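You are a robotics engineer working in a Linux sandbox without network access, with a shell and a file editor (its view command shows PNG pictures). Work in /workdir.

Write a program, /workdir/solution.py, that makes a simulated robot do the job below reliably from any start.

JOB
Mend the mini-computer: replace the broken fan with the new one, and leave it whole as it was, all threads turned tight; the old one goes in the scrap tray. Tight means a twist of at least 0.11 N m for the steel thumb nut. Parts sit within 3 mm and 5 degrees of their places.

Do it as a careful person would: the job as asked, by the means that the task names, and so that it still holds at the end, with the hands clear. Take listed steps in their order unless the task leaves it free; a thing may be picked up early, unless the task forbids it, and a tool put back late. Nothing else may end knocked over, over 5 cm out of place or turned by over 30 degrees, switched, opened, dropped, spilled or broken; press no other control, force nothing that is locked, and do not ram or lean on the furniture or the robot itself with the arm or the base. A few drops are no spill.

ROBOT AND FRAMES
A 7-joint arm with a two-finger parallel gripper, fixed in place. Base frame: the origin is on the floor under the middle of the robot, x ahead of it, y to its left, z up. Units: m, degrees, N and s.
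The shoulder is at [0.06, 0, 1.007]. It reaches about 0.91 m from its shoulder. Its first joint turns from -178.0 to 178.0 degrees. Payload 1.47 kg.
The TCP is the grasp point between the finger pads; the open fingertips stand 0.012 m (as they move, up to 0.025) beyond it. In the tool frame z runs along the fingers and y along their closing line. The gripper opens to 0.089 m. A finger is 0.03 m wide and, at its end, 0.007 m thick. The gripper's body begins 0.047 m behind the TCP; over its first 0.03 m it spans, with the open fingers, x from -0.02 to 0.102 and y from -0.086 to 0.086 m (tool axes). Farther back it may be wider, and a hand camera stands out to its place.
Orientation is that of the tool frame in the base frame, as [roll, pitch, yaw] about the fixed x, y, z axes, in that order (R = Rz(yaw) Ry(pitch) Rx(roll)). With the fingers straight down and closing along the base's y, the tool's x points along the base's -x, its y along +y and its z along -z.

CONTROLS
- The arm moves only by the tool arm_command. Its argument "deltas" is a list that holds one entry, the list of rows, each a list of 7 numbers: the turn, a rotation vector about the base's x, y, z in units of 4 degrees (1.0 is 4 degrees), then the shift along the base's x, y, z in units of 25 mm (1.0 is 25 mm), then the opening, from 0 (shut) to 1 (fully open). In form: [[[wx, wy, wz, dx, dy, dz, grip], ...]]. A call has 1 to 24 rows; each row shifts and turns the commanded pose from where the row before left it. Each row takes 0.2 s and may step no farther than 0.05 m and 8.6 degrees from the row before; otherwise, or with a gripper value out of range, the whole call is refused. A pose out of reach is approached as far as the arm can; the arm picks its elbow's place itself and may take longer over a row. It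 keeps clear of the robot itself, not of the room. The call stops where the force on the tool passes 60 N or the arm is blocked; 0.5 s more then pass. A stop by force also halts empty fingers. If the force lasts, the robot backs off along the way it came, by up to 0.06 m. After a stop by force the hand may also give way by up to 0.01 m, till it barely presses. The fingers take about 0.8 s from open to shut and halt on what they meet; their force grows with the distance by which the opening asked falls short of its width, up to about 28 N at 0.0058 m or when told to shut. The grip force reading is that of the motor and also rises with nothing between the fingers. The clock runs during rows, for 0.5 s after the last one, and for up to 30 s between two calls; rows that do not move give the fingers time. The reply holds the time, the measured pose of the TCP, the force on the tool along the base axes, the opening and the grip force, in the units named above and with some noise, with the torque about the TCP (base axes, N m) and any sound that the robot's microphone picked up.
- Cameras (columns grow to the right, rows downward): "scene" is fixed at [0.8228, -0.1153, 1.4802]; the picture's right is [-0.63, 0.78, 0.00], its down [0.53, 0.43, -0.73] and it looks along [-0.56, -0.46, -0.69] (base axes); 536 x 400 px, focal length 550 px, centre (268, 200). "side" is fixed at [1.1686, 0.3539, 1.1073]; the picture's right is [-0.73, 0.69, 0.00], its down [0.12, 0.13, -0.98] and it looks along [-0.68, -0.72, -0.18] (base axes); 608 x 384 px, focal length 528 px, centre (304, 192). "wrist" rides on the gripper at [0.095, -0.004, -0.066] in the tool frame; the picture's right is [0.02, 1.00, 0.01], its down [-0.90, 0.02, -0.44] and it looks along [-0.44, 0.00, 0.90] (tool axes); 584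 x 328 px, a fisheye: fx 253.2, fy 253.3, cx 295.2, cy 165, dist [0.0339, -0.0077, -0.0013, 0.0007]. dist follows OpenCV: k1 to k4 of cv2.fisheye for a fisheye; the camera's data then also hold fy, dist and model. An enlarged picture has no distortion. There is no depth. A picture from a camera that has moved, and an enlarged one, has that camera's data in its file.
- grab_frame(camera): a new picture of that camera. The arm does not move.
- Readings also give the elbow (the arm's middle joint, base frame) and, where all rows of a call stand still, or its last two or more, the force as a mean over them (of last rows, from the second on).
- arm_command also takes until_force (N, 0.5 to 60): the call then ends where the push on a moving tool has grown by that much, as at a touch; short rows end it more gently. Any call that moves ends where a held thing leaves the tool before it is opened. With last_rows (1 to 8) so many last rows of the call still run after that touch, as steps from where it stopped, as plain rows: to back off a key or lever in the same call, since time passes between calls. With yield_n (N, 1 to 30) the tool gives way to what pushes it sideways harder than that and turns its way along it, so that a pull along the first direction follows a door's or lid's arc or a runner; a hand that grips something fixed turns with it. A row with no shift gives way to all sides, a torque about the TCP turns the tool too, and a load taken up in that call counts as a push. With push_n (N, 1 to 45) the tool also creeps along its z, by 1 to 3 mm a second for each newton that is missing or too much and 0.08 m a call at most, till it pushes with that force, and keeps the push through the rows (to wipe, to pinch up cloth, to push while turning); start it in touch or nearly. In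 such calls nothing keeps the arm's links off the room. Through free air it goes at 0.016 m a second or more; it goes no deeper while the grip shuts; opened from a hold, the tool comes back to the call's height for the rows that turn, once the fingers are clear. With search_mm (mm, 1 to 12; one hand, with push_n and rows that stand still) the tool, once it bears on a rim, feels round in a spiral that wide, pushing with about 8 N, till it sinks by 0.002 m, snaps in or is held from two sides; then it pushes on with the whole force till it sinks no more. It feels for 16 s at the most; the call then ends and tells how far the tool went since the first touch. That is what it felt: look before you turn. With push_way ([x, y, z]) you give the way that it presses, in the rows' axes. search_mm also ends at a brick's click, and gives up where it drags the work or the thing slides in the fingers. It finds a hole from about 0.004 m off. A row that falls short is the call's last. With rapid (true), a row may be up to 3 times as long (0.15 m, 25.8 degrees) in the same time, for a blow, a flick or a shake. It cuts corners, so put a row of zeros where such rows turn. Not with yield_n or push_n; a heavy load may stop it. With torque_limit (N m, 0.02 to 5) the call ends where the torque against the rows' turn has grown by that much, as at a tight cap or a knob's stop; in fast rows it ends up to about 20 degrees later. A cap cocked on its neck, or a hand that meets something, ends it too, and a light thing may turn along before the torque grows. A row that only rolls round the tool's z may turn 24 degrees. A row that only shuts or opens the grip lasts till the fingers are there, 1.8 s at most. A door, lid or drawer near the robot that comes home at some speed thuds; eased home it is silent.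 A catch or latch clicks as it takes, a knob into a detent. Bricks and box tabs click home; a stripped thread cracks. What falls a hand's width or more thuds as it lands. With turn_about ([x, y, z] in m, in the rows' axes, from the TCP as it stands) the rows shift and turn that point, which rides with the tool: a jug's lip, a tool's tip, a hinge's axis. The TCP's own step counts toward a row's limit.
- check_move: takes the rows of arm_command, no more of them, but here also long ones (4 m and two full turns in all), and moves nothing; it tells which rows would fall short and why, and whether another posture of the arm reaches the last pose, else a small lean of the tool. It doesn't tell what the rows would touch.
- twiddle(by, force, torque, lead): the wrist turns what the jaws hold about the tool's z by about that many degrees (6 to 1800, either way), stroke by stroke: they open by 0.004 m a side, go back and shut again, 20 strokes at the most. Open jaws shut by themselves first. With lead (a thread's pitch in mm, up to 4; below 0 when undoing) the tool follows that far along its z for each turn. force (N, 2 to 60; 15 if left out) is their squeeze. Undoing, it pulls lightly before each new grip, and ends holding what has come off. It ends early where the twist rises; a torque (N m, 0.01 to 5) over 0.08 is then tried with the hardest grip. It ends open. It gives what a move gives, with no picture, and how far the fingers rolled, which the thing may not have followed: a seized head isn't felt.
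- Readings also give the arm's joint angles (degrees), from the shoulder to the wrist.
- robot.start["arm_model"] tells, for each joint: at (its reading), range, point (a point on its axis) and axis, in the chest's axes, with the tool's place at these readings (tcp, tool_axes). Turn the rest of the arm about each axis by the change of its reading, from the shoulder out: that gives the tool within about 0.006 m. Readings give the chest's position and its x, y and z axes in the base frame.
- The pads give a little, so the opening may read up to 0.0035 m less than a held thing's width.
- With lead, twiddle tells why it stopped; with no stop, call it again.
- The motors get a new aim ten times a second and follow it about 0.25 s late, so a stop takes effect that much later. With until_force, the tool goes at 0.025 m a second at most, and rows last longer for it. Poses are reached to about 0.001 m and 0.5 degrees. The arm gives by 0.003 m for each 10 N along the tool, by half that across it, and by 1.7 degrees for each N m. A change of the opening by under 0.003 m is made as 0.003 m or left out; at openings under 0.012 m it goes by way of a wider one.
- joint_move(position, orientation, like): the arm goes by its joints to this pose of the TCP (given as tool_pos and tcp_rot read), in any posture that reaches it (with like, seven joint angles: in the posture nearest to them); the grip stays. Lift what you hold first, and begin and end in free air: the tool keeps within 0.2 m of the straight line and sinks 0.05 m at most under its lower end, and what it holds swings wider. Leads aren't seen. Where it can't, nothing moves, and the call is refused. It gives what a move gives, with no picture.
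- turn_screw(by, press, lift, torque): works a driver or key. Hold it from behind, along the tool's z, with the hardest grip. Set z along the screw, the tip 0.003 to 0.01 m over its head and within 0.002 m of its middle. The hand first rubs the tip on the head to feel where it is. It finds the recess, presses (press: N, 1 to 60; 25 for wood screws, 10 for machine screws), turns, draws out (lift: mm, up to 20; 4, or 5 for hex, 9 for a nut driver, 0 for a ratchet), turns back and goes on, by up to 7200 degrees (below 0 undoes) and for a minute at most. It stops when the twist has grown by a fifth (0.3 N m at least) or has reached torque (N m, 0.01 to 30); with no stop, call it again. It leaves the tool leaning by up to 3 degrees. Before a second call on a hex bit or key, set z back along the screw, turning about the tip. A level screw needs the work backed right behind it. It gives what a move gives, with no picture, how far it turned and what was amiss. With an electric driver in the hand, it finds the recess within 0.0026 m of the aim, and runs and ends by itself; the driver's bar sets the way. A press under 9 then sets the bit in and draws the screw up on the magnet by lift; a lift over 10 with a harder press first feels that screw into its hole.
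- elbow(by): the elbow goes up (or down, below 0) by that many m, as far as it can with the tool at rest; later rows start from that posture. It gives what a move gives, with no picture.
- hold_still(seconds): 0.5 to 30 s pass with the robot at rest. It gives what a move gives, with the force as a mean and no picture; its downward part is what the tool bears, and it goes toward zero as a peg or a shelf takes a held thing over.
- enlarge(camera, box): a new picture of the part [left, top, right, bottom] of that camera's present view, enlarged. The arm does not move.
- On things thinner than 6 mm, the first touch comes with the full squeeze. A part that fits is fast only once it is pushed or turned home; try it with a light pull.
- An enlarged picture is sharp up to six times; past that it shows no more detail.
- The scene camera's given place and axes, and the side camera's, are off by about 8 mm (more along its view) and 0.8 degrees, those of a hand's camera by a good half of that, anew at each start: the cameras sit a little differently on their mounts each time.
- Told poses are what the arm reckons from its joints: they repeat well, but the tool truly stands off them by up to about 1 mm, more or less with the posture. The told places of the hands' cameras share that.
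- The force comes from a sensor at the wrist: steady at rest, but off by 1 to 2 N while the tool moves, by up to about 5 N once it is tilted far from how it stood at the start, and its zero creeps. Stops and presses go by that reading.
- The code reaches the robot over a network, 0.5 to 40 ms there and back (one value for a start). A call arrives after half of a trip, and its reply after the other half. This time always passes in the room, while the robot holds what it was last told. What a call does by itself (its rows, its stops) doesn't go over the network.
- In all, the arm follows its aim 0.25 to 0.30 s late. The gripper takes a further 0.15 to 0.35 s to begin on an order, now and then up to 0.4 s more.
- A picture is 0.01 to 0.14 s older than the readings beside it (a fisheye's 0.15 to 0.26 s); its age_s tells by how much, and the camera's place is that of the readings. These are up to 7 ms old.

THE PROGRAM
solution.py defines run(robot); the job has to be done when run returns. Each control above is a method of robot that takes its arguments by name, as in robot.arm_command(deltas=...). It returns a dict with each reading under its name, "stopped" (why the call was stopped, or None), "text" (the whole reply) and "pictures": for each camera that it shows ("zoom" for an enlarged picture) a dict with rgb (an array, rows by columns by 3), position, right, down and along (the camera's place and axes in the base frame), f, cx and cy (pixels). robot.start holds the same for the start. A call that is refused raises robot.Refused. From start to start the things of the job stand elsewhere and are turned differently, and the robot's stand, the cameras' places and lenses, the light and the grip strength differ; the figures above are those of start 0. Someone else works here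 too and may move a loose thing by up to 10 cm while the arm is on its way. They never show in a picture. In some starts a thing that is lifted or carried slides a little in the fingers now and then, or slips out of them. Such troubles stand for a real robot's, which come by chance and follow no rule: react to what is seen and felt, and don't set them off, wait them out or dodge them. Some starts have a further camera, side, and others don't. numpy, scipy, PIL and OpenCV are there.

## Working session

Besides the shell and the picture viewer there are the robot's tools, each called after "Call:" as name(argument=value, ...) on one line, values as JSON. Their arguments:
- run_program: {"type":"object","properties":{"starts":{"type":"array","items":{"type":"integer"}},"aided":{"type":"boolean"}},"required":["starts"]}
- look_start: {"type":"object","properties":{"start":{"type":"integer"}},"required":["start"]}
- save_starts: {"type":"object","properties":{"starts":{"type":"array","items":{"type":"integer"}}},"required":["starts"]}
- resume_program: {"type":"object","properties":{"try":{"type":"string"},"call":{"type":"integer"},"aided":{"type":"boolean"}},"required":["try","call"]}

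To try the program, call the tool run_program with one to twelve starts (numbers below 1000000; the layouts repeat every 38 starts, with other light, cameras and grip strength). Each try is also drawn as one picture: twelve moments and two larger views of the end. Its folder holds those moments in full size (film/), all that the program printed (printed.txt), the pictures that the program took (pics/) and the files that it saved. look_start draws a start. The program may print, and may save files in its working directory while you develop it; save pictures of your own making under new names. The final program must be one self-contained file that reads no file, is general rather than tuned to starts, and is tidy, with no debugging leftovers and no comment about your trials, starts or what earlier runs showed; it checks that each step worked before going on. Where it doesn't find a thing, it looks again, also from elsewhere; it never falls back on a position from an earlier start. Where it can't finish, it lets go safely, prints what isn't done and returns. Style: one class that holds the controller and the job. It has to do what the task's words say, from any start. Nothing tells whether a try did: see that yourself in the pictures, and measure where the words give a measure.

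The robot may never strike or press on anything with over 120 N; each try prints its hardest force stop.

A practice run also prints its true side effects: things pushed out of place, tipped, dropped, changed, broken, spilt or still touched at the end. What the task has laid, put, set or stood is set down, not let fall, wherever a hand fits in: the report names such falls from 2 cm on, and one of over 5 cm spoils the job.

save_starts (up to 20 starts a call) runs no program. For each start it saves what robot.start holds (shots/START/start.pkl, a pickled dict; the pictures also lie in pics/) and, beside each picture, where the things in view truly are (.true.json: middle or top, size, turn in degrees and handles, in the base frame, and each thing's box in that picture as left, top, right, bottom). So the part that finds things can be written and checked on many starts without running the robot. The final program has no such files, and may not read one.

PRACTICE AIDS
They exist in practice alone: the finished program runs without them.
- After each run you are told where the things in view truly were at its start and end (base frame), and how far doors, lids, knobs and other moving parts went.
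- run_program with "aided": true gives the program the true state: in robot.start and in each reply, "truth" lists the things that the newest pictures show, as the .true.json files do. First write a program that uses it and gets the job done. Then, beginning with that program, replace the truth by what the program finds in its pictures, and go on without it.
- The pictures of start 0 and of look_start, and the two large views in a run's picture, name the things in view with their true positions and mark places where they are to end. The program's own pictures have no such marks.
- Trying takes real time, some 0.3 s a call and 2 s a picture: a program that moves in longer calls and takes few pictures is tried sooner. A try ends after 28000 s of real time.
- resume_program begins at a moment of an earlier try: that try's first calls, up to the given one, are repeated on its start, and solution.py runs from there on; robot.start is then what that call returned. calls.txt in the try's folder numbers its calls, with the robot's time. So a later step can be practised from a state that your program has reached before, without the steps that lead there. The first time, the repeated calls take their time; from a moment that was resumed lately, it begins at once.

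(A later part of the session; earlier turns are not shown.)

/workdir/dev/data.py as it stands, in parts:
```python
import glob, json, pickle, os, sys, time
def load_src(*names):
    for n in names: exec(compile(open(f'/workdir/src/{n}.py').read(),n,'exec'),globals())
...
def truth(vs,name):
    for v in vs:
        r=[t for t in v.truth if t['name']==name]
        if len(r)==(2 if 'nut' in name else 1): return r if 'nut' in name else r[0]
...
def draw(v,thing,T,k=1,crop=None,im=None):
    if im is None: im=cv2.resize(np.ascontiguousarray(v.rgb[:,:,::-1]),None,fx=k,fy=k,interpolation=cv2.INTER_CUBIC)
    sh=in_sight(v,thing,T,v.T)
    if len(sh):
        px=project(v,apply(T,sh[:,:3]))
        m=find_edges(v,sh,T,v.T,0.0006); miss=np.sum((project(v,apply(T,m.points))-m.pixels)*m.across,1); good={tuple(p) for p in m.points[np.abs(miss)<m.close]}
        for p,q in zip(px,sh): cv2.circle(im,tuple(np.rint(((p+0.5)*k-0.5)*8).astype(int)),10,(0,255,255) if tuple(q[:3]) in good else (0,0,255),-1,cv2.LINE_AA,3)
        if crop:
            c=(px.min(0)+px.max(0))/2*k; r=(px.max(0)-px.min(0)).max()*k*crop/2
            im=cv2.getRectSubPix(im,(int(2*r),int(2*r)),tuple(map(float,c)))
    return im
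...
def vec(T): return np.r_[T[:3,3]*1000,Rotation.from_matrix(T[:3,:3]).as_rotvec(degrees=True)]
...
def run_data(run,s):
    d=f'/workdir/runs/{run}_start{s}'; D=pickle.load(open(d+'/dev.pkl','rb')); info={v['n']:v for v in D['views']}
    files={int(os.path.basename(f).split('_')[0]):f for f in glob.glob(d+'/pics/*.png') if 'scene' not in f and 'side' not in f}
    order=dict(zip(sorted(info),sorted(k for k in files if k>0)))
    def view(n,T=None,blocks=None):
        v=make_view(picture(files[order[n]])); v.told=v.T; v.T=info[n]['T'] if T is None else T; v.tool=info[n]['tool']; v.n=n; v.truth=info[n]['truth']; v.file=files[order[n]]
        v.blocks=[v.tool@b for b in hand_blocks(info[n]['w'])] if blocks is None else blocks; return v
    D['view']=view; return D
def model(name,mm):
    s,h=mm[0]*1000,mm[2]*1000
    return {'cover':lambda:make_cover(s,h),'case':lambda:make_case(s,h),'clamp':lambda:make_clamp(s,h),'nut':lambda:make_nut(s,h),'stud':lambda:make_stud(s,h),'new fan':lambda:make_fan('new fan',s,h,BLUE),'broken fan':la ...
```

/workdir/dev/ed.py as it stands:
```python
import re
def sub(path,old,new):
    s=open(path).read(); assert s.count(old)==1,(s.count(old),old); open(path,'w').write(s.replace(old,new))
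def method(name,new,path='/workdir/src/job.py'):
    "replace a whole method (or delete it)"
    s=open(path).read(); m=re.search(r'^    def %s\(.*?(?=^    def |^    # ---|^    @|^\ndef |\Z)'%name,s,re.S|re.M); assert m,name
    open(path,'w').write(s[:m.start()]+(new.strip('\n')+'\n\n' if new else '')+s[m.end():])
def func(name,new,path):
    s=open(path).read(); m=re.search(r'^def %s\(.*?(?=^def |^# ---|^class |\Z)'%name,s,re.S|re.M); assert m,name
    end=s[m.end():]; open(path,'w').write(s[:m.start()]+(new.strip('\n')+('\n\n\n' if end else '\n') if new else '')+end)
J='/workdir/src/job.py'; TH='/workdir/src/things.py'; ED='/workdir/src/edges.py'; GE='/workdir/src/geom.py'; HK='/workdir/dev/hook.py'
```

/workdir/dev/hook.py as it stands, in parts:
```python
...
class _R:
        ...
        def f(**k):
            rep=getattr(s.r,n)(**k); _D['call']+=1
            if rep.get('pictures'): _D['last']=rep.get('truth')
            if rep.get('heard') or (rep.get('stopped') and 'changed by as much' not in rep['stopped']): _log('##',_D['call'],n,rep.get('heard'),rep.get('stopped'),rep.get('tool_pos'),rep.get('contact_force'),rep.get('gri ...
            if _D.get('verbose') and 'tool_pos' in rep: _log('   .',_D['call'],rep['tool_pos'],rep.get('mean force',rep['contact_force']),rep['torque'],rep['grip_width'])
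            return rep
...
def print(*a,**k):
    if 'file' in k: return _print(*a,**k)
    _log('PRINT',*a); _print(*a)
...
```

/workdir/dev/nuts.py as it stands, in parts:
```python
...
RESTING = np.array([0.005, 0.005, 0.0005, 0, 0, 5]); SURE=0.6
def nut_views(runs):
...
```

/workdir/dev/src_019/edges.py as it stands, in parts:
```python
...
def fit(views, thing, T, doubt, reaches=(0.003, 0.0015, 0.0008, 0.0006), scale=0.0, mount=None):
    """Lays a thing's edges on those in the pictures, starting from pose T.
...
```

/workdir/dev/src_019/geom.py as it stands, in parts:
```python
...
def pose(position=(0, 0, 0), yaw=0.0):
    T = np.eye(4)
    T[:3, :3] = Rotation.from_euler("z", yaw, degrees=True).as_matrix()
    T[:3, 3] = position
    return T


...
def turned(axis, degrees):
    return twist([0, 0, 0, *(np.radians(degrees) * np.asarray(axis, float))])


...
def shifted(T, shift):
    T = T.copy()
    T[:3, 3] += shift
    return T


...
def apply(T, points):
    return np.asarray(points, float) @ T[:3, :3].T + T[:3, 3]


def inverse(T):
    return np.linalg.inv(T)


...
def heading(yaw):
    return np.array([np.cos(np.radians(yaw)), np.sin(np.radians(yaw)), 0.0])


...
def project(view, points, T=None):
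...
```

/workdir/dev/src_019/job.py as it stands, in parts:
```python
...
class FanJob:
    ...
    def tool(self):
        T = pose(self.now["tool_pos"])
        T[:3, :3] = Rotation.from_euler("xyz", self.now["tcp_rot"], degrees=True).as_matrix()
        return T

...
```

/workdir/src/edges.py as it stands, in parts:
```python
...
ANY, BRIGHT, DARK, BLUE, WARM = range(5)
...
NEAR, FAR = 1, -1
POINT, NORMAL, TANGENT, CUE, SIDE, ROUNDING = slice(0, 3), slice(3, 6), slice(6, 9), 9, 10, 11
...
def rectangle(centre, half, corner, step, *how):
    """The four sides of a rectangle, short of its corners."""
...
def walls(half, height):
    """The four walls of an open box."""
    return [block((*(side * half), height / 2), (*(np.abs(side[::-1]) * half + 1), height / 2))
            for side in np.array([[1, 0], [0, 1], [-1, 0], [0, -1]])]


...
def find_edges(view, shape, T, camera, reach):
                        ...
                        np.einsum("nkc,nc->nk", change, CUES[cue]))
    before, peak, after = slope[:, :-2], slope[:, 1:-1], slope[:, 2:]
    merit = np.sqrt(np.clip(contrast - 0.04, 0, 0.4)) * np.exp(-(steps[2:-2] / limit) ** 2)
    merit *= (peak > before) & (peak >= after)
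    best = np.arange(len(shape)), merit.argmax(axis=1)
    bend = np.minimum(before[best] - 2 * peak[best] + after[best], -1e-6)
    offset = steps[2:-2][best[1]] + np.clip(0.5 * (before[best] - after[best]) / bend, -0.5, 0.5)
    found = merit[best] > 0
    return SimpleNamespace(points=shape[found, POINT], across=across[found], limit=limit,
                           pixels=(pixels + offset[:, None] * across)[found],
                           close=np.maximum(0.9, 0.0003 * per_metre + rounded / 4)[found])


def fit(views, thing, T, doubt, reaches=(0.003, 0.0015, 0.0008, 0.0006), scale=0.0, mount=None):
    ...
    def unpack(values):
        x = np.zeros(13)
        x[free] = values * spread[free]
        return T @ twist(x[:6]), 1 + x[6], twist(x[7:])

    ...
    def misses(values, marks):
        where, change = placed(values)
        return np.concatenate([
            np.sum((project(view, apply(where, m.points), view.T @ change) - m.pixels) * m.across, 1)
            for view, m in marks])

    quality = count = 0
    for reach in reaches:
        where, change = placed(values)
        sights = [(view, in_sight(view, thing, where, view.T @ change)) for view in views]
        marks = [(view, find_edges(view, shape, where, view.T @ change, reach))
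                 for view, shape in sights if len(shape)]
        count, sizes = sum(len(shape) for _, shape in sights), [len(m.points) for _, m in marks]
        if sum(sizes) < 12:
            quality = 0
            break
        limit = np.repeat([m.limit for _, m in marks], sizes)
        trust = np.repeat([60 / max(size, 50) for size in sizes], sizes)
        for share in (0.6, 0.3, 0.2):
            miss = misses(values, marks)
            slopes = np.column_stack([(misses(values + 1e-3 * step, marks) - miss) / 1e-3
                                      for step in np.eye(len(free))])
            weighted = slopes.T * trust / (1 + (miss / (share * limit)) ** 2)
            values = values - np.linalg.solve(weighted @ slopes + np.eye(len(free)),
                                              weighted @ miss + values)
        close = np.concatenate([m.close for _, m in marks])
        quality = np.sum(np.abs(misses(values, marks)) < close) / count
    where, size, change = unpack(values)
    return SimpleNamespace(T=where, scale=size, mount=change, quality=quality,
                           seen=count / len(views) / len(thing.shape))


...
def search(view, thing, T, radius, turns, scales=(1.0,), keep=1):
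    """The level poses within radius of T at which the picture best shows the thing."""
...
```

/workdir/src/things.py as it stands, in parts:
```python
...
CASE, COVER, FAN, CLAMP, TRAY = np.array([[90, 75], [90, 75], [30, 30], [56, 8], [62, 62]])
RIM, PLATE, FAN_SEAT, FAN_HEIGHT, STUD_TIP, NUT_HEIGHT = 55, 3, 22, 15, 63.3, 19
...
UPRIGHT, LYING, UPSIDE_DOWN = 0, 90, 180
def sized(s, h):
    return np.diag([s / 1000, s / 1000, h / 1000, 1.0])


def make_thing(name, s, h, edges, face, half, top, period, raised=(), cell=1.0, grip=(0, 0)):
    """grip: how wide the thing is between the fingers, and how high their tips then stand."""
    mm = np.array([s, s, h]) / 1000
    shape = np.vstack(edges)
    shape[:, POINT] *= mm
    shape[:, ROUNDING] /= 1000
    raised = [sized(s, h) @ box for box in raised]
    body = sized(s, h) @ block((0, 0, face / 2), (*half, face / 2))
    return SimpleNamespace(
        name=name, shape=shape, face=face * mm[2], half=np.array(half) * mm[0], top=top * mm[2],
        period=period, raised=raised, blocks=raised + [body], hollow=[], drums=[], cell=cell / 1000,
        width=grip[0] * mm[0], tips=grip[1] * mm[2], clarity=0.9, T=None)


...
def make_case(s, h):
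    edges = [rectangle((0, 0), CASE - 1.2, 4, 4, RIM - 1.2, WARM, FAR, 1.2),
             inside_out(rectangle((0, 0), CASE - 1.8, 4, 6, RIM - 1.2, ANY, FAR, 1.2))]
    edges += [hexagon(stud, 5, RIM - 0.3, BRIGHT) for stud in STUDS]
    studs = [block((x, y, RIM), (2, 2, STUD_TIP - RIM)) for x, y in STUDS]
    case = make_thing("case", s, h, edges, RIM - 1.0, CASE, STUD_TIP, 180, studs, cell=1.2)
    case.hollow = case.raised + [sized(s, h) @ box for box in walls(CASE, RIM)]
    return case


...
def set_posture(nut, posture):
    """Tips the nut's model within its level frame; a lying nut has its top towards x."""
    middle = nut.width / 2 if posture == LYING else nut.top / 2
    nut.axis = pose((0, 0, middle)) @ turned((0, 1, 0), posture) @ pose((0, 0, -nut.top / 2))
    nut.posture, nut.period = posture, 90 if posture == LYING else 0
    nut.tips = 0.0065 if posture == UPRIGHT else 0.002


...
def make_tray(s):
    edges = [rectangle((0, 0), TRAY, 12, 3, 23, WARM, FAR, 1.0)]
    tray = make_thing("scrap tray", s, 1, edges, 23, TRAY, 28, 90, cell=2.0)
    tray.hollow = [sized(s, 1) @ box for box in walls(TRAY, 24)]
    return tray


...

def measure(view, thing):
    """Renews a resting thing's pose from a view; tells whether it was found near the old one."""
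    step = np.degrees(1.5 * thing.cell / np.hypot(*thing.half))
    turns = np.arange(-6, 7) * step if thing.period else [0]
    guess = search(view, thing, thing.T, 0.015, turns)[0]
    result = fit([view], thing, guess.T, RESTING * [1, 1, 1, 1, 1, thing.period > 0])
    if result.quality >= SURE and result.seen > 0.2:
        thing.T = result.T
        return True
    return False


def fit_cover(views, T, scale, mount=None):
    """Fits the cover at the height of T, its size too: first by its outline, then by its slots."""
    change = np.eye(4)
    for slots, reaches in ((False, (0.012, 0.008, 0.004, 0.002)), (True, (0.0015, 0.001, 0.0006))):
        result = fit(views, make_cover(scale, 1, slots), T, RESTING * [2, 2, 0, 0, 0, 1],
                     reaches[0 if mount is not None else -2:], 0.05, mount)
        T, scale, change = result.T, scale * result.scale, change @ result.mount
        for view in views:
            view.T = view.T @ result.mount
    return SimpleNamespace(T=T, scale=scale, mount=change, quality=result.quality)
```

View /workdir/v/a.png

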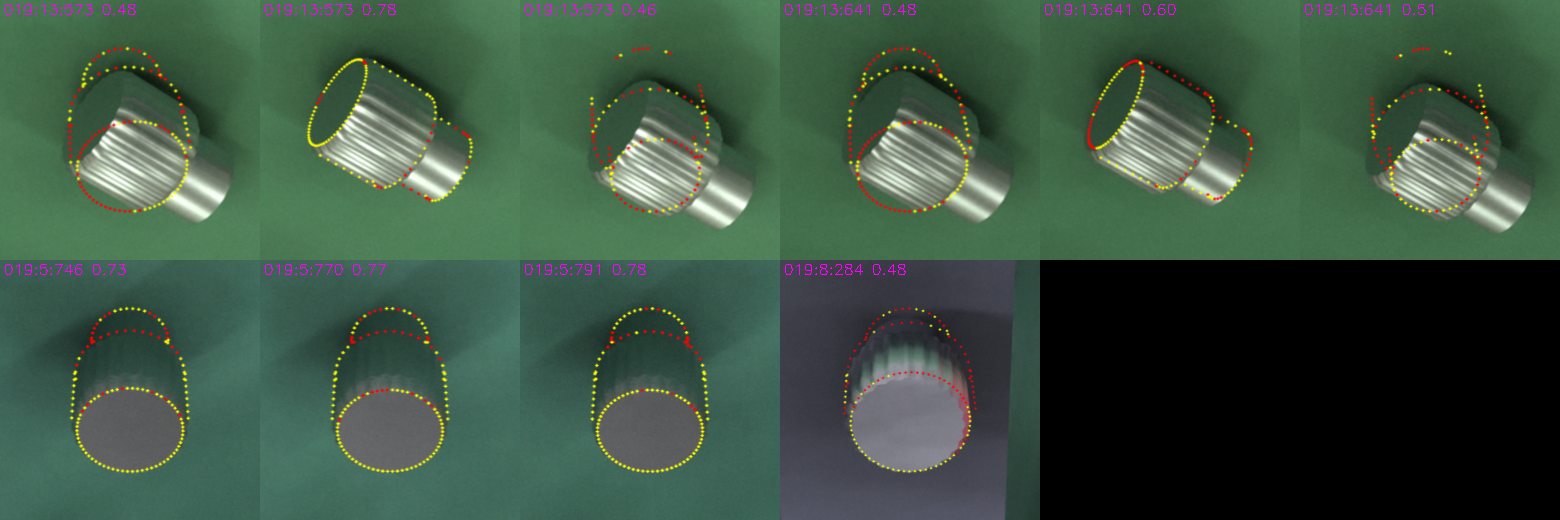

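```bash
cd /workdir && grep -E "fit nut" runs/019_start8/log.txt | sed -E 's/ +/ /g' | cut -c1-190 | grep -E "\[(65|196|284|2[0-9][0-9])\]" | head -12; grep -E "make_computer|\[573\]|\[641\]" runs/019_start13/log.txt | sed -E 's/ +/ /g' | cut -c1-200; cat > /tmp/n4.py <<'EOF'
__name__='x'
exec(open('/workdir/dev/nuts.py').read())
N=[n for n in nut_views(['019']) if n.tag in ('019:13:573','019:13:641','019:8:284','019:8:196')]
for n in N:
    po=90 if n.s=='13' else 0
    th=model('nut',n.f['mm']); set_posture(th,po)
    g=search(n.views[0],th,shifted(n.f['T'],(0.004,-0.003,0)),0.015,np.arange(0,360,10) if po==90 else [0])[0]
    print(n.tag,vec(g.T),n.truth['centre'],n.truth['foot_top_z'],n.views[0].rgb.shape,n.views[0].f)
    for reaches in ((0.0015,0.0008,0.0006),(0.003,0.0015,0.0008,0.0006),(0.002,0.0015,0.001,0.001,0.0008,0.0006)):
      for dz in (1,4):
        r=fit(n.views,th,g.T,RESTING*[1,1,dz,0,0,po==90],reaches); print('   ',len(reaches),dz,vec(r.T),round(r.quality,2))
EOF
python /tmp/n4.py
```

```text
 99.9 fit nut [65] q0.94 seen1.00 (383.3 -428.7 843.1 y9.4 t0.0) d [-0.07 -0.28 0.89 0. 0. -0. ] TRUE d[-0.3 0.7 -0.1] dyaw -179.4 tilt 0
 312.7 fit nut [196] q0.42 seen1.00 (251.3 -580.3 847.6 y9.6 t0.0) d [-0.25 -4.25 5.35 0. 0. 0. ] TRUE d[-0.3 5.3 -4.6] dyaw -179.6 tilt 0
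 320.5 fit nut [203] q0.08 seen1.00 (323.5 -502.4 779.0 y0.0 t0.0) d [ 0.18 -0.27 -0.51 0. 0. 0. ] TRUE d[-72.5 -72.6 64. ] dyaw -170.0 tilt 0
 325.2 fit nut [207] q0.24 seen1.00 (121.6 -740.6 779.9 y0.0 t0.0) d [ 0.98 -0.68 0.34 0. 0. 0. ] TRUE d[129.4 165.6 63.1] dyaw -170.0 tilt 0
 332.3 fit nut [212] q0.00 seen1.00 (383.2 -471.4 779.6 y0.0 t0.0) d [1.84 0.71 0.12 0. 0. 0. ] TRUE d[-18.2 121.4 0.4] dyaw -1.0 tilt 0
 343.9 fit nut [220] q0.23 seen1.00 (-183.1 -477.3 779.5 y-0.0 t0.0) d [-0.68 0.01 -0.02 0. 0. -0. ] TRUE d[434.1 -97.7 63.5] dyaw -170.0 tilt 0
 347.8 fit nut [223] q0.12 seen1.00 (-196.8 -487.3 779.6 y-0.0 t0.0) d [ 0.71 -0.35 0.03 0. 0. -0. ] TRUE d[447.8 -87.7 63.4] dyaw -170.0 tilt 0
 347.8 fit nut [220] q0.45 seen1.00 (48.8 -330.3 779.5 y-0.0 t0.0) d [ 0.78 -1.79 0. 0. 0. -0. ] TRUE d[316.2 -19.7 0.5] dyaw -1.0 tilt 0
 352.6 fit nut [227] q0.29 seen1.00 (58.5 -345.5 780.0 y-0.0 t0.0) d [-0.54 -0.22 0.47 0. 0. -0. ] TRUE d[306.5 -4.5 -0. ] dyaw -1.0 tilt 0
 352.6 fit nut [220] q0.38 seen1.00 (81.5 -388.9 779.5 y0.0 t0.0) d [-0.75 1.4 -0. 0. 0. 0. ] TRUE d[ 169.5 -186.1 63.5] dyaw -170.0 tilt 0
 355.1 fit nut [230] q0.35 seen1.00 (83.9 -391.0 779.4 y0.0 t0.0) d [-0.01 1.48 -0.19 0. 0. -0. ] TRUE d[ 167.1 -184. 63.6] dyaw -170.0 tilt 0
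 358.9 fit nut [233] q0.44 seen1.00 (83.7 -386.4 779.5 y0.0 t0.0) d [-1.08 1.16 -0. 0. 0. 0. ] TRUE d[ 167.3 -188.6 63.5] dyaw -170.0 tilt 0
 49.2 = make_computer (321.4 -548.7 747.9 y-16.3 t0.0) 0.8976 -> None mm [ 89.76 89.76 100. ] table 0.6899
 79.2 = make_computer (321.4 -548.7 747.9 y-16.3 t0.0) 0.8976 -> None mm [ 89.76 89.76 106.55] table 0.6861
 819.6 fit nut [573] q0.44 seen1.00 (335.5 -412.8 685.7 y-0.0 t0.0) d [-0.81 0.57 -0.42 0. 0. 0. ] TRUE d[-5.5 6.8 -1.7] dyaw 78.0 tilt 90
 903.6 fit nut [641] q0.48 seen1.00 (335.3 -411.5 685.0 y0.0 t0.0) d [-1.11 0.09 -1.11 0. 0. 0. ] TRUE d[-5.3 5.5 -1. ] dyaw 78.0 tilt 90
019:13:573 [ 330.5  -406.21  685.72    0.      0.    -10.  ] [0.33, -0.406, 0.694] [0.684, 0.704] (584, 584, 3) [1240.1 1240.1]
    3 1 [ 329.76 -405.34  685.75    0.      0.    -11.72] 0.78
    3 4 [ 329.73 -405.31  685.66    0.      0.    -11.67] 0.78
    4 1 [ 329.81 -405.35  685.86    0.      0.    -11.9 ] 0.81
    4 4 [ 329.86 -405.41  685.99    0.      0.    -11.96] 0.82
    6 1 [ 329.85 -405.32  685.92    0.      0.    -12.11] 0.85
    6 4 [ 329.88 -405.39  686.03    0.      0.    -12.08] 0.85
019:13:641 [ 330.31 -406.72  685.02    0.      0.    -10.  ] [0.33, -0.406, 0.694] [0.684, 0.704] (584, 584, 3) [1228.8 1228.8]
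    3 1 [ 329.25 -406.39  685.2     0.      0.     -9.35] 0.6
    3 4 [ 329.39 -406.59  685.58    0.      0.     -9.26] 0.6
    4 1 [ 329.51 -405.59  685.53    0.      0.    -11.72] 0.79
    4 4 [ 329.63 -405.77  685.84    0.      0.    -11.69] 0.79
    6 1 [ 329.62 -405.67  685.77    0.      0.    -11.8 ] 0.81
    6 4 [ 329.81 -405.96  686.31    0.      0.    -12.  ] 0.82
019:8:196 [ 251.75 -579.14  847.59    0.      0.      9.57] [0.251, -0.575, 0.853] [0.843, 0.863] (584, 584, 3) [1677. 1677.]
    3 1 [ 250.85 -576.11  843.05    0.      0.      9.57] 0.87
    3 4 [ 250.56 -574.85  841.02    0.      0.      9.57] 0.89
    4 1 [ 250.84 -576.13  843.08    0.      0.      9.57] 0.84
    4 4 [ 250.56 -574.85  841.02    0.      0.      9.57] 0.89
    6 1 [ 250.84 -576.13  843.07    0.      0.      9.57] 0.87
    6 4 [ 250.56 -574.84  841.01    0.      0.      9.57] 0.89
019:8:284 [ 250.85 -580.62  848.76    0.      0.      9.57] [0.251, -0.575, 0.853] [0.843, 0.863] (584, 584, 3) [1656.3 1656.3]
    3 1 [ 250.88 -580.21  848.55    0.      0.      9.57] 0.48
    3 4 [ 250.55 -577.84  845.42    0.      0.      9.57] 0.51
    4 1 [ 250.49 -576.37  843.83    0.      0.      9.57] 0.82
    4 4 [ 250.27 -575.1   841.78    0.      0.      9.57] 0.85
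    6 1 [ 250.5  -576.31  843.8     0.      0.      9.57] 0.82
    6 4 [ 250.27 -575.09  841.76    0.      0.      9.57] 0.85
```

```bash
cd /workdir && cat > /tmp/n5.py <<'EOF'
__name__='x'
exec(open('/workdir/dev/nuts.py').read())
GRIPPED = np.array([0.004, 0.0005, 0.002, 0.3, 3, 0.5])
out=[]
for n in nut_views(['018','019']):
    if n.by!='check_hold' or not n.truth: continue
    run,s,k=n.tag.split(':'); D=run_data(run,s); T0=[f for f in D['fits'] if f['views'][0][0]==int(k) and f['name']=='nut'][0]['T0']
    view=n.views[0]; th=model('nut',n.f['mm']); in_hand=inverse(view.tool)@T0; best=None
    for swing, x in product((0, -10, 10,-22,22), (0, -0.005, 0.005)):
        for z in (0, 0.003, 0.006, 0.009):
            slid = view.tool @ pose((x, 0, z+0.012)) @ turned((0, 1, 0), swing) @ pose((0,0,-0.012))@ in_hand
            r = fit([view], th, slid, GRIPPED*[1,1,1,1,1,0])
            if best is None or r.quality > best.quality + 0.02: best = r
        if best.quality > 0.85: break
    r0=fit([view],th,T0,GRIPPED*[1,1,1,0,0,0])
    e=lambda T:view.tool[:3,:3].T@(np.array(n.truth['centre'])-apply(T,(0,0,th.top/2)))*1000
    row=np.r_[best.quality,r0.quality,n.truth['tilt'],vec(inverse(T0)@best.T)[3:5],e(best.T),e(r0.T),e(n.f['T'])]
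    if n.truth['tilt']>2 or best.quality<0.8 or abs(row[4])>2.5: print(n.tag,row.round(1),'%.2f'%best.quality)
    else: out.append(row)
print(len(out)); print(np.mean(out,0)); print(np.std(out,0)); print(np.min(out,0)); print(np.max(out,0))
EOF
python /tmp/n5.py
```

```text
019:37:765 [ 0.9  0.7 10.   0.1 -9.4 -0.7 -0.1  0.1  3.7 -0.1 -2.1  3.  -0.1 -1.7] 0.92
019:37:779 [ 0.9  0.7 10.  -0.  -9.3 -0.7 -0.4 -0.2  4.6 -0.4 -2.9  2.9 -0.3 -1.9] 0.92
019:37:794 [ 0.9  0.7 10.  -0.2 -9.1 -0.4 -0.7 -0.4  3.5 -0.7 -2.2  2.9 -0.6 -1.8] 0.86
019:37:808 [ 0.9  0.8 10.  -0.2 -9.1 -0.2 -0.3 -0.9  4.6 -0.3 -3.3  3.2 -0.2 -2.5] 0.87
019:37:839 [ 0.9  0.9 10.  -0.2 -9.9  0.6 -0.6 -0.6  3.3 -0.6 -0.8  3.4 -0.6 -0.8] 0.95
019:37:855 [ 0.9  0.9 10.  -0.7 -8.9  0.4  0.  -1.3  2.5  0.1 -1.1  2.7  0.1 -1.4] 0.91
019:37:869 [ 0.9  0.9 10.  -0.4 -7.   0.6 -0.4 -1.2  2.4 -0.3 -1.1  2.6 -0.3 -1.3] 0.91
019:5:859 [  0.9   0.5  26.    0.2 -26.    0.6   0.   -0.4  -3.6  -0.1   3.4  -3.3  -1.1  -3.3] 0.87
019:5:865 [  0.9   0.4  26.    0.1 -25.9   0.9  -0.4  -0.7   0.6  -0.4   1.   13.9  -0.3 -15.3] 0.86
019:5:871 [  0.9   0.4  26.    0.1 -25.9   0.9  -0.3  -0.8   0.5  -0.3   1.1 -20.8  -0.4  11.3] 0.88
019:5:877 [  0.8   0.3  26.    0.1 -25.9   1.1   0.1  -0.6   0.6   0.1   1.1  13.9   0.1 -15.1] 0.84
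60
[ 0.93  0.93  0.03 -0.02  0.52  0.11  0.04 -0.47  0.14  0.04 -0.53 -0.97  0.05  0.43]
[0.04 0.04 0.18 0.21 0.22 0.52 0.45 0.49 0.52 0.45 0.49 1.3  0.46 0.98]
[ 0.81  0.81  0.   -0.84  0.08 -1.66 -0.76 -1.59 -1.59 -0.76 -1.69 -4.25 -0.82 -2.18]
[1.   1.   1.   0.41 1.18 0.97 1.34 0.57 1.04 1.35 0.5  3.53 1.3  3.64]
```

```bash
cd /workdir; grep -h -B2 "out of reach" runs/01[89]_start*/log.txt | sed -E 's/ +/ /g' | cut -c1-220 | head -20; grep -h "lower_onto" runs/019_start{2,10}/log.txt | sed -E 's/ +/ /g' | cut -c1-200 | head -20; grep -n -m3 -B1 -A1 "reach" runs/019_start8/calls.txt | cut -c1-400; sed -n 100,103p runs/019_start8/calls.txt | cut -c1-300
```

```text
 499.6 search nut 329 ['0.19 (241.1 -453.6 779.5 y-0.0 t0.0)'] from (229.1 -439.2 779.5 y-0.0 t0.0) 0.0s
 499.6 fit nut [329] q0.00 seen1.00 (240.7 -454.0 779.7 y-0.0 t0.0) d [-0.39 -0.37 0.13 0. 0. -0. ] TRUE d[ 10.3 -121. 63.3] dyaw -170.0 tilt 0
 501.5 !!! find InterruptedError('a pose is out of reach')
 501.5 PRINT Trying again: a pose is out of reach
--
 504.6 remove_nut nut 
 504.6 locate cover 
 505.6 !!! locate InterruptedError('a pose is out of reach')
 505.6 PRINT Trying again: a pose is out of reach
 270.0 = lower_onto (420.4 -464.7 683.2 y-1.0 t0.0) 0.0060 -> 0.0002 tool (419.6 -465.7 713.7 y-0.7 t0.3) F[0.4 0.4 1.1] Tq[-0.04, 0.09, 0.0] w15.9 ff28
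 451.2 = lower_onto (332.4 -456.7 683.2 y-1.1 t0.0) 0.0060 -> -0.0000 tool (332.1 -457.3 713.2 y-0.8 t0.2) F[0.4 0.1 0.6] Tq[-0.04, 0.06, -0.01] w15.6 ff28
 490.8 = lower_onto (564.4 -456.7 683.2 y13.9 t0.0) 0.0060 -> 0.0004 tool (564.9 -457.5 714.2 y14.0 t0.2) F[ 0.3 0.2 -1.6] Tq[-0.08, -0.02, 0.02] w9.3 ff28
 534.2 = lower_onto (84.4 -472.7 683.2 y-1.0 t0.0) 0.0060 -> 0.0003 tool (84.3 -473.3 713.8 y-1.0 t0.2) F[-0.2 0.6 0.6] Tq[-0.09, 0.05, 0.0] w11.1 ff28
 588.7 = lower_onto (186.3 -597.7 686.2 y-96.7 t0.0) 0.0280 -> 0.0014 tool (186.0 -597.9 713.6 y-96.5 t0.2) F[0. 0.2 0.7] Tq[-0.03, 0.01, 0.01] w56.1 ff28
 634.1 = lower_onto (393.6 -592.0 706.1 y-0.7 t0.0) 0.0120 -> 0.0050 tool (393.5 -593.0 736.7 y-0.7 t0.4) F[-0.5 0.6 0.4] Tq[-0.08, 0.03, -0.02] w56.1 ff28
 683.5 = lower_onto (393.0 -592.3 722.0 y-0.8 t0.0) 0.0120 -> 0.0017 tool (394.0 -592.8 753.3 y-0.9 t0.4) F[0.1 0.6 0.7] Tq[-0.03, 0.02, 0.0] w11.1 ff28
 758.8 = lower_onto (372.7 -591.9 741.6 y-0.8 t0.0) 0.0120 -> 0.0004 tool (372.6 -592.4 773.1 y-1.0 t0.1) F[-0.1 0. -1.9] Tq[-0.07, -0.05, 0.01] w9.3 ff28
 803.0 = lower_onto (442.9 -537.1 744.7 y53.4 t0.0) 0.0086 -> 0.0044 tool (442.5 -537.2 780.8 y53.3 t0.3) F[0.1 0.1 0.4] Tq[-0.03, 0.02, 0.0] w15.9 ff28
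 981.7 = lower_onto (303.2 -645.0 744.8 y38.6 t0.0) 0.0086 -> 0.0043 tool (303.6 -645.0 780.6 y38.9 t0.2) F[ 0.4 -0.1 0.7] Tq[-0.03, 0.09, -0.01] w15.6 ff28
 257.4 = lower_onto (482.1 -379.7 799.5 y-11.8 t0.0) 0.0060 -> 0.0001 tool (481.0 -379.3 830.2 y-11.5 t0.3) F[ 0.2 -0.3 0.9] Tq[0.02, 0.02, 0.0] w18.4 ff28
 428.2 = lower_onto (138.1 -571.7 799.5 y-11.8 t0.0) 0.0060 -> 0.0000 tool (136.7 -572.2 830.3 y-11.6 t0.2) F[0. 0.6 1.2] Tq[-0.07, 0.02, 0.0] w18.4 ff27
 467.2 = lower_onto (634.1 -443.7 799.5 y-86.8 t0.0) 0.0060 -> 0.0002 tool (634.8 -438.9 833.1 y-86.8 t8.8) F[-0.3 0.5 1.2] Tq[0.02, 0.04, 0.04] w10.9 ff28
 511.5 = lower_onto (338.1 -363.7 799.5 y3.3 t0.0) 0.0060 -> 0.0005 tool (337.6 -364.0 830.3 y3.3 t0.1) F[-0.3 0.1 1.7] Tq[-0.05, 0.03, 0.01] w12.8 ff28
 567.8 = lower_onto (168.1 -427.7 805.0 y-70.2 t0.0) 0.0280 -> -0.0011 tool (167.4 -427.4 827.0 y-70.6 t0.1) F[0.1 0.2 0.7] Tq[-0.03, 0.03, 0.0] w65.3 ff28
 617.9 = lower_onto (433.7 -520.9 822.0 y-11.1 t0.0) 0.0120 -> -0.0004 tool (434.3 -521.2 845.0 y-11.4 t0.2) F[-0.4 0. 1.4] Tq[0.02, -0.06, 0.01] w65.3 ff28
 662.3 = lower_onto (433.5 -521.0 837.2 y-11.0 t0.0) 0.0120 -> 0.0011 tool (433.5 -520.9 869.0 y-11.0 t0.2) F[ 0.2 -0.2 1.3] Tq[0.02, 0.04, 0.0] w12.8 ff28
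 715.3 = lower_onto (409.6 -516.3 856.2 y-11.1 t0.0) 0.0120 -> -0.0001 tool (403.7 -515.8 889.2 y-11.3 t11.9) F[ 0.2 -0.1 0.4] Tq[-0.03, 0.03, 0.01] w10.9 ff28
 759.0 = lower_onto (501.1 -467.9 859.3 y61.2 t0.0) 0.0084 -> 0.0034 tool (501.2 -467.7 894.7 y60.9 t0.4) F[0.8 0.5 0.6] Tq[0.01, 0.06, -0.01] w18.4 ff28
 927.2 = lower_onto (319.3 -562.1 859.3 y42.7 t0.0) 0.0084 -> 0.0036 tool (319.5 -561.9 894.2 y42.8 t0.2) F[ 0.4 -0.2 1.1] Tq[-0.01, 0.04, 0.01] w18.4 ff27
100 154.0 s arm_command
101 157.2 s arm_command
102 158.6 s arm_command
103 160.0 s arm_command
```

```bash
cd /workdir && cat > /tmp/c1.py <<'EOF'
exec(open('/workdir/dev/data.py').read())
RESTING = np.array([0.005, 0.005, 0.0005, 0, 0, 5])
rng=np.random.default_rng(0)
import collections
P=collections.defaultdict(list);Ng=collections.defaultdict(list)
for d in sorted(glob.glob('/workdir/runs/019_start*')):
    s=d.split('start')[1]; D=run_data('019',s)
    for f in D['fits']:
        if f['by']=='measure' and f['name'] in('case','cover','clamp','new fan','broken fan') and f['q']>0.5:
            v=D['view'](*f['views'][0]); th=model(f['name'],f['mm'])
            r=fit([v],th,f['T'],RESTING); P[f['name']].append((f['q'],r.quality))
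            if r.quality<0.7: print(s,v.n,f['name'],round(f['q'],2),round(r.quality,2),round(r.seen,2))
            for k in range(2):
                T=f['T']@pose(heading(rng.uniform(0,360))*rng.uniform(0.025,0.06),rng.uniform(-8,8))
                step=np.degrees(1.5*th.cell/np.hypot(*th.half)); g=search(v,th,T,0.015,np.arange(-6,7)*step)[0]
                r=fit([v],th,g.T,RESTING)
                if np.linalg.norm((r.T-f['T'])[:3,3])>0.003 and r.seen>0.2: Ng[f['name']].append(r.quality)
for k in P: print(k,len(P[k]),'old',np.percentile(np.array(P[k])[:,0],[0,10,50]),'new',np.percentile(np.array(P[k])[:,1],[0,10,50]),'false',np.percentile(Ng[k],[50,90,98,100]))
EOF
time python /tmp/c1.py
```

```text
16 645 case 0.55 0.58 0.41
new fan 35 old [0.89 0.94 1.  ] new [0.89 0.95 1.  ] false [0.16 0.23 0.31 0.34]
cover 75 old [0.89 0.92 0.94] new [0.89 0.91 0.94] false [0.46 0.71 0.78 0.83]
case 119 old [0.55 0.69 0.85] new [0.58 0.75 0.89] false [0.31 0.54 0.62 0.77]
clamp 31 old [0.79 0.82 0.85] new [0.77 0.8  0.84] false [0.21 0.65 0.7  0.83]
broken fan 12 old [0.96 0.96 0.97] new [0.96 0.96 0.97] false [0.27 0.34 0.37 0.39]
real	0m29.601s
user	0m28.459s
sys	0m1.083s
```

```bash
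cd /workdir && cat > /tmp/e3.py <<'EOF'
exec(open('/workdir/dev/ed.py').read())
sub(ED,'''    return SimpleNamespace(points=shape[found, POINT], across=across[found], limit=limit,''','''    return SimpleNamespace(shape=shape[found], across=across[found], limit=limit,''')
sub(ED,'''        return np.concatenate([
            np.sum((project(view, apply(where, m.points), view.T @ change) - m.pixels) * m.across, 1)
            for view, m in marks])

    quality = count = 0
''','''        return np.concatenate([np.sum(m.across * (
            project(view, apply(where, m.shape[:, POINT]), view.T @ change) - m.pixels), axis=1)
            for view, m in marks])

''')
sub(ED,'''        count, sizes = sum(len(shape) for _, shape in sights), [len(m.points) for _, m in marks]
        if sum(sizes) < 12:
            quality = 0
            break
''','''        sought, sizes = np.vstack([shape for _, shape in sights]), [len(m.shape) for _, m in marks]
        found = sought[:0]
        if sum(sizes) < 12:
            break
''')
sub(ED,'''        quality = np.sum(np.abs(misses(values, marks)) < close) / count
    where, size, change = unpack(values)
    return SimpleNamespace(T=where, scale=size, mount=change, quality=quality,
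                           seen=count / len(views) / len(thing.shape))
''','''        found = np.vstack([m.shape for _, m in marks])[np.abs(misses(values, marks)) < close]
    where, size, change = unpack(values)
    met, due = (np.abs(shape[:, SIDE]) @ shape[:, NORMAL] ** 2 + 1 for shape in (found, sought))
    return SimpleNamespace(T=where, scale=size, mount=change, outline=np.min(met / due),
                           quality=len(found) / max(len(sought), 0.15 * len(thing.shape)),
                           seen=len(sought) / len(views) / len(thing.shape))
''')
s=open('/workdir/dev/data.py').read().replace('m.points','m.shape[:,:3]'); open('/workdir/dev/data.py','w').write(s)
EOF
python /tmp/e3.py; cat > /tmp/c1.py <<'EOF'
exec(open('/workdir/dev/data.py').read())
RESTING = np.array([0.005, 0.005, 0.0005, 0, 0, 5])
rng=np.random.default_rng(0)
import collections
P=collections.defaultdict(list);Ng=collections.defaultdict(list)
for d in sorted(glob.glob('/workdir/runs/019_start*')):
    s=d.split('start')[1]; D=run_data('019',s); best={}
    for f in D['fits']:
        k=(f['views'][0][0],f['name'])
        if k not in best or f['q']>best[k]['q']: best[k]=f
    for f in best.values():
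        if f['by'] in ('measure','gauge','check_hold') and f['name'] in('case','cover','clamp','new fan','broken fan') and f['q']>0.5:
            v=D['view'](*f['views'][0]); th=model(f['name'],f['mm']); key=f['name'],f['by']
            r=fit([v],th,f['T'],RESTING); P[key].append((r.quality,r.outline,r.seen))
            if r.outline<0.5: print(s,v.n,key,round(r.quality,2),round(r.outline,2),round(r.seen,2))
            for k in range(2):
                T=f['T']@pose(heading(rng.integers(4)*90+rng.uniform(-15,15)*(f['by']=='measure'))*rng.uniform(0.025,0.06),rng.uniform(-2,2))
                step=np.degrees(1.5*th.cell/np.hypot(*th.half))
                if f['by']=='measure': T=search(v,th,T,0.015,np.arange(-6,7)*step)[0].T
                r=fit([v],th,T,RESTING)
                if np.linalg.norm((r.T-f['T'])[:3,3])>0.003 and r.quality>0.45: Ng[key].append((r.quality,r.outline))
for k in sorted(P): print(k,len(P[k]),'q',np.percentile(np.array(P[k])[:,0],[0,10]),'outl',np.percentile(np.array(P[k])[:,1],[0,10,50]),'seen %.2f'%np.min(P[k],0)[2],'| false',len(Ng[k]),*np.percentile(Ng[k] or [[0,0]],[50,90,100],axis=0).T)
EOF
time python /tmp/c1.py
```

```text
10 366 ('broken fan', 'check_hold') 0.85 0.49 0.74
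10 402 ('case', 'measure') 0.76 0.45 0.44
11 325 ('cover', 'check_hold') 0.92 0.33 0.56
11 356 ('clamp', 'gauge') 0.75 0.42 0.45
11 434 ('case', 'measure') 0.79 0.49 0.39
11 522 ('cover', 'check_hold') 0.93 0.33 0.56
12 365 ('clamp', 'measure') 0.78 0.48 0.5
12 373 ('clamp', 'gauge') 0.76 0.46 0.45
12 538 ('cover', 'gauge') 0.88 0.39 0.53
12 545 ('cover', 'check_hold') 0.88 0.26 0.59
13 321 ('cover', 'gauge') 0.93 0.38 0.45
13 328 ('cover', 'check_hold') 0.94 0.25 0.58
13 355 ('clamp', 'gauge') 0.76 0.5 0.5
13 515 ('cover', 'gauge') 0.93 0.42 0.45
13 522 ('cover', 'check_hold') 0.94 0.25 0.58
14 283 ('cover', 'gauge') 0.93 0.46 0.46
14 290 ('cover', 'check_hold') 0.95 0.32 0.56
14 398 ('case', 'measure') 0.79 0.49 0.39
14 483 ('cover', 'check_hold') 0.94 0.21 0.56
16 440 ('clamp', 'gauge') 0.79 0.38 0.5
16 490 ('broken fan', 'check_hold') 0.93 0.48 0.7
16 562 ('new fan', 'check_hold') 0.91 0.48 0.7
16 645 ('clamp', 'check_hold') 0.75 0.46 0.3
16 666 ('clamp', 'check_hold') 0.68 0.49 0.47
17 458 ('case', 'measure') 0.78 0.44 0.43
17 560 ('cover', 'measure') 0.9 0.49 0.86
2 303 ('cover', 'gauge') 0.93 0.38 0.48
2 310 ('cover', 'check_hold') 0.95 0.45 0.55
2 324 ('case', 'measure') 0.81 0.42 0.61
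2 326 ('case', 'measure') 0.84 0.47 0.61
2 358 ('case', 'measure') 0.81 0.37 0.61
2 360 ('case', 'measure') 0.84 0.47 0.61
2 396 ('case', 'measure') 0.78 0.36 0.61
2 416 ('case', 'measure') 0.79 0.47 0.42
2 430 ('case', 'measure') 0.82 0.42 0.61
2 433 ('case', 'measure') 0.82 0.44 0.61
2 481 ('case', 'measure') 0.82 0.44 0.61
2 484 ('case', 'measure') 0.81 0.42 0.61
2 505 ('cover', 'check_hold') 0.93 0.2 0.55
31 329 ('cover', 'gauge') 0.92 0.38 0.5
31 336 ('cover', 'check_hold') 0.95 0.35 0.6
31 355 ('clamp', 'measure') 0.84 0.44 0.5
31 363 ('clamp', 'gauge') 0.72 0.46 0.5
37 412 ('cover', 'check_hold') 0.94 0.48 0.63
37 517 ('case', 'measure') 0.79 0.49 0.39
5 318 ('cover', 'gauge') 0.89 0.09 0.47
5 326 ('cover', 'check_hold') 0.94 0.32 0.61
5 352 ('clamp', 'gauge') 0.74 0.43 0.5
5 517 ('cover', 'check_hold') 0.94 0.26 0.61
('broken fan', 'check_hold') 13 q [0.84 0.84] outl [0.48 0.5  0.62] seen 0.70 | false 0 [0. 0. 0.] [0. 0. 0.]
('broken fan', 'gauge') 12 q [0.96 0.97] outl [0.91 0.94 0.97] seen 0.74 | false 0 [0. 0. 0.] [0. 0. 0.]
('broken fan', 'measure') 12 q [0.96 0.96] outl [0.97 0.97 1.  ] seen 0.74 | false 0 [0. 0. 0.] [0. 0. 0.]
('case', 'measure') 119 q [0.58 0.75] outl [0.36 0.49 0.73] seen 0.38 | false 79 [0.51 0.61 0.77] [0.3  0.42 0.77]
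('clamp', 'check_hold') 28 q [0.68 0.72] outl [0.46 0.52 0.91] seen 0.28 | false 11 [0.56 0.67 0.71] [0.28 0.41 0.42]
('clamp', 'gauge') 22 q [0.72 0.75] outl [0.38 0.43 0.73] seen 0.44 | false 22 [0.65 0.72 0.77] [0.3  0.82 0.95]
('clamp', 'measure') 31 q [0.77 0.8 ] outl [0.44 0.53 0.69] seen 0.45 | false 36 [0.61 0.67 0.72] [0.21 0.34 0.46]
('cover', 'check_hold') 20 q [0.88 0.92] outl [0.2  0.25 0.34] seen 0.55 | false 18 [0.81 0.87 0.89] [0.09 0.19 0.36]
('cover', 'gauge') 20 q [0.88 0.9 ] outl [0.09 0.38 0.79] seen 0.45 | false 21 [0.63 0.77 0.8 ] [0.12 0.44 0.5 ]
('cover', 'measure') 75 q [0.89 0.91] outl [0.49 0.62 0.76] seen 0.83 | false 130 [0.58 0.73 0.81] [0.08 0.17 0.24]
('new fan', 'check_hold') 10 q [0.89 0.91] outl [0.48 0.57 0.7 ] seen 0.70 | false 0 [0. 0. 0.] [0. 0. 0.]
('new fan', 'gauge') 10 q [0.98 0.98] outl [0.91 0.99 1.  ] seen 0.74 | false 0 [0. 0. 0.] [0. 0. 0.]
('new fan', 'measure') 35 q [0.89 0.95] outl [0.66 0.84 1.  ] seen 0.74 | false 0 [0. 0. 0.] [0. 0. 0.]
real	0m35.630s
user	0m34.161s
sys	0m1.494s
```

```bash
cd /workdir && cat > /tmp/e4.py <<'EOF'
exec(open('/workdir/dev/ed.py').read())
sub(ED,'''        sought, sizes = np.vstack([shape for _, shape in sights]), [len(m.shape) for _, m in marks]
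        found = sought[:0]
''','''        sizes, found = [len(m.shape) for _, m in marks], 0
''')
sub(ED,'''        found = np.vstack([m.shape for _, m in marks])[np.abs(misses(values, marks)) < close]
    where, size, change = unpack(values)
    met, due = (np.abs(shape[:, SIDE]) @ shape[:, NORMAL] ** 2 + 1 for shape in (found, sought))
    return SimpleNamespace(T=where, scale=size, mount=change, outline=np.min(met / due),
                           quality=len(found) / max(len(sought), 0.15 * len(thing.shape)),
                           seen=len(sought) / len(views) / len(thing.shape))
''','''        found = np.sum(np.abs(misses(values, marks)) < close)
    sought = max(sum(len(shape) for _, shape in sights), 0.25 * len(thing.shape))
    where, size, change = unpack(values)
    return SimpleNamespace(T=where, scale=size, mount=change, found=found, quality=found / sought)
''')
func('measure','''
def measure(view, thing):
    """Renews a resting thing's pose from a view; tells whether it was found near the old one."""
    if thing.drums:
        return measure_nut(view, thing)
    step = np.degrees(1.5 * thing.cell / np.hypot(*thing.half))
    guess = search(view, thing, thing.T, thing.half[0], np.arange(-6, 7) * step)[0]
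    result = max((fit([view], thing, T, RESTING) for T in (thing.T, guess.T)),
                 key=lambda result: result.found)
    if result.quality >= thing.sure:
        thing.T = result.T
    return result.quality >= thing.sure


def measure_nut(view, nut):
    """The same for a nut, which may have fallen over."""
    options = [(nut.sure, nut.posture, nut.T)]
    for posture, turns in ((UPRIGHT, [0]), (LYING, range(0, 360, 10)), (UPSIDE_DOWN, [0])):
        set_posture(nut, posture)
        guess = search(view, nut, nut.T, 0.018, turns)[0]
        result = fit([view], nut, guess.T, RESTING * [1, 1, 0, 0, 0, posture == LYING], scale=0.01)
        options.append((result.quality - 0.08 * (posture != UPRIGHT), posture, result.T))
    merit, posture, nut.T = max(options, key=lambda option: option[0])
    set_posture(nut, posture)
    return merit > nut.sure
''',TH)
sub(TH,'clarity=0.9, T=None)','sure=SURE, clarity=0.9, levels=[0], T=None)')
sub(TH,'''    case.hollow = case.raised + [sized(s, h) @ box for box in walls(CASE, RIM)]
''','''    case.hollow = case.raised + [sized(s, h) @ box for box in walls(CASE, RIM)]
    case.screens, case.sure = [sized(s, h) @ box for box in walls(CASE, RIM - 3)], 0.5
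''')
sub(TH,'hollow=[], drums=[]','hollow=[], screens=[], drums=[]')
sub(TH,'''    edges = [rectangle((0, 0), TRAY, 12, 3, 23, WARM, FAR, 1.0)]''','''    edges = [rectangle((0, 0), TRAY, 12, 3, 23, WARM, 0, 1.0)]''')
EOF
python /tmp/e4.py; cat > /tmp/c1.py <<'EOF'
SURE=0.6
exec(open('/workdir/dev/data.py').read())
RESTING = np.array([0.005, 0.005, 0.0005, 0, 0, 5])
rng=np.random.default_rng(0)
import collections
C=collections.defaultdict(collections.Counter); t0=time.time(); n=0
for d in sorted(glob.glob('/workdir/runs/019_start*')):
    s=d.split('start')[1]; D=run_data('019',s)
    for f in D['fits']:
        if f['by'] in ('measure','gauge') and f['name'] in('case','cover','clamp') and f['q']>0.5:
            v=D['view'](*f['views'][0]); th=model(f['name'],f['mm']); key=f['name'],f['by']
            th.T=f['T']@pose(heading(rng.integers(4)*90+rng.uniform(-5,5))*rng.uniform(0.0,0.05),rng.uniform(-2,2)); n+=1
            ok=measure(v,th); e=np.linalg.norm((th.T-f['T'])[:2,3])
            C[key]['lost' if not ok else 'right' if e<0.0015 else 'WRONG']+=1
            if ok and e>0.0015: print(s,v.n,key,vec(inverse(f['T'])@th.T))
for k in sorted(C): print(k,dict(C[k]))
print((time.time()-t0)/n)
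EOF
sed -i 's/^def load_src/SURE=0.6\ndef load_src/' dev/data.py; time python /tmp/c1.py; grep -h "fit scrap tray" runs/019_start*/log.txt | sed -E 's/ +/ /g; s/\(.*TRUE//' | cut -c1-100 | head -40
```

```text
10 438 ('case', 'measure') [ 2.48  0.02 -0.    0.    0.   -0.03]
17 494 ('case', 'measure') [ 2.55 -0.01 -0.01  0.    0.    0.02]
('case', 'measure') {'right': 117, 'WRONG': 2}
('clamp', 'gauge') {'right': 22}
('clamp', 'measure') {'right': 31}
('cover', 'gauge') {'right': 20}
('cover', 'measure') {'right': 75}
0.11229924762740118
 81.8 fit scrap tray [52] q1.00 seen1.00  d[-0.2 0.4 -0.5] dyaw 0.2 tilt 0
 528.9 fit scrap tray [347] q1.00 seen0.75  d[-2.6 -0.4 -1.2] dyaw 0.2 tilt 0
 555.1 fit scrap tray [366] q1.00 seen0.38  d[-2.1 5.7 -2. ] dyaw 0.2 tilt 0
 78.7 fit scrap tray [52] q1.00 seen1.00  d[ 0.7 -1. -0.3] dyaw -0.3 tilt 0
 566.5 fit scrap tray [382] q1.00 seen0.75  d[-2.2 -2. 0.9] dyaw -0.2 tilt 0
 590.6 fit scrap tray [401] q0.98 seen0.36  d[-1.2 3.1 3.2] dyaw -0.3 tilt 0
 82.8 fit scrap tray [53] q1.00 seen1.00  d[ 0.4 1. -0.3] dyaw -0.4 tilt 0
 615.1 fit scrap tray [401] q0.99 seen0.75  d[-2. -0. -2.9] dyaw -0.4 tilt 0
 641.8 fit scrap tray [420] q0.92 seen0.39  d[-0.7 6.2 -3.6] dyaw -0.5 tilt 0
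 83.7 fit scrap tray [53] q1.00 seen1.00  d[ 0. 0.2 -0.1] dyaw 0.1 tilt 0
 567.3 fit scrap tray [381] q1.00 seen0.75  d[ 1.4 -0. 1.7] dyaw 0.1 tilt 0
 592.3 fit scrap tray [400] q0.94 seen0.39  d[-0.6 8. 0.8] dyaw -0.1 tilt 0
 78.8 fit scrap tray [50] q1.00 seen1.00  d[ 0.1 0.5 -0.1] dyaw -0.3 tilt 0
 517.9 fit scrap tray [343] q0.98 seen0.75  d[-0.5 1.4 3. ] dyaw -0.3 tilt 0
 543.3 fit scrap tray [362] q1.00 seen0.39  d[-0.1 3.8 0.9] dyaw -0.3 tilt 0
 79.2 fit scrap tray [51] q1.00 seen1.00  d[ 0.3 -1.2 0.2] dyaw -0.4 tilt 0
 800.2 fit scrap tray [467] q1.00 seen0.75  d[ 0.1 -0.6 0.7] dyaw -0.4 tilt 0
 824.7 fit scrap tray [486] q0.39 seen0.54  d[-0.5 -0.2 1.5] dyaw -2.7 tilt 0
 854.2 fit scrap tray [507] q1.00 seen0.75  d[-1.7 -2.4 0.7] dyaw -0.4 tilt 0
 881.2 fit scrap tray [527] q1.00 seen0.38  d[ 0.1 -1.1 0.7] dyaw -0.5 tilt 0
 82.5 fit scrap tray [53] q1.00 seen1.00  d[ 0.8 -0.3 -1. ] dyaw -0.5 tilt 0
 643.6 fit scrap tray [403] q1.00 seen0.75  d[-0.1 0. -1.1] dyaw -0.6 tilt 0
 671.2 fit scrap tray [424] q1.00 seen0.36  d[ 0.4 6. -1.3] dyaw -0.6 tilt 0
 79.6 fit scrap tray [51] q1.00 seen1.00  d[ 0.3 -0.6 -0.2] dyaw -0.3 tilt 0
 552.4 fit scrap tray [363] q1.00 seen0.75  d[ 1.2 1.5 -0.8] dyaw -0.3 tilt 0
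 577.5 fit scrap tray [381] q1.00 seen0.33  d[ 1.7 -4.3 0.8] dyaw -0.3 tilt 0
 83.7 fit scrap tray [53] q1.00 seen1.00  d[ 0.1 -0.1 -0.2] dyaw -0.3 tilt 0
 648.0 fit scrap tray [389] q1.00 seen0.75  d[-1.8 -1.4 0.1] dyaw -0.3 tilt 0
 674.5 fit scrap tray [408] q1.00 seen0.39  d[-3.4 5. 0.2] dyaw -0.3 tilt 0
 82.0 fit scrap tray [51] q1.00 seen1.00  d[0.4 1.9 0.4] dyaw 0.1 tilt 0
 810.6 fit scrap tray [464] q1.00 seen0.75  d[-0.5 -1.7 0.1] dyaw 0.2 tilt 0
 835.4 fit scrap tray [483] q1.00 seen0.55  d[ 0.4 2.4 -0.1] dyaw 0.1 tilt 0
 77.8 fit scrap tray [50] q1.00 seen1.00  d[ 0.6 0.1 -1.2] dyaw -0.4 tilt 0
 566.8 fit scrap tray [377] q1.00 seen0.75  d[-2.3 0.2 -0. ] dyaw -0.4 tilt 0
 592.4 fit scrap tray [396] q0.93 seen0.43  d[-0.3 10.2 0.4] dyaw -0.3 tilt 0
 82.8 fit scrap tray [52] q1.00 seen1.00  d[0.9 1.7 0.5] dyaw 0.4 tilt 0
real	0m30.362s
user	0m29.595s
sys	0m0.990s
```

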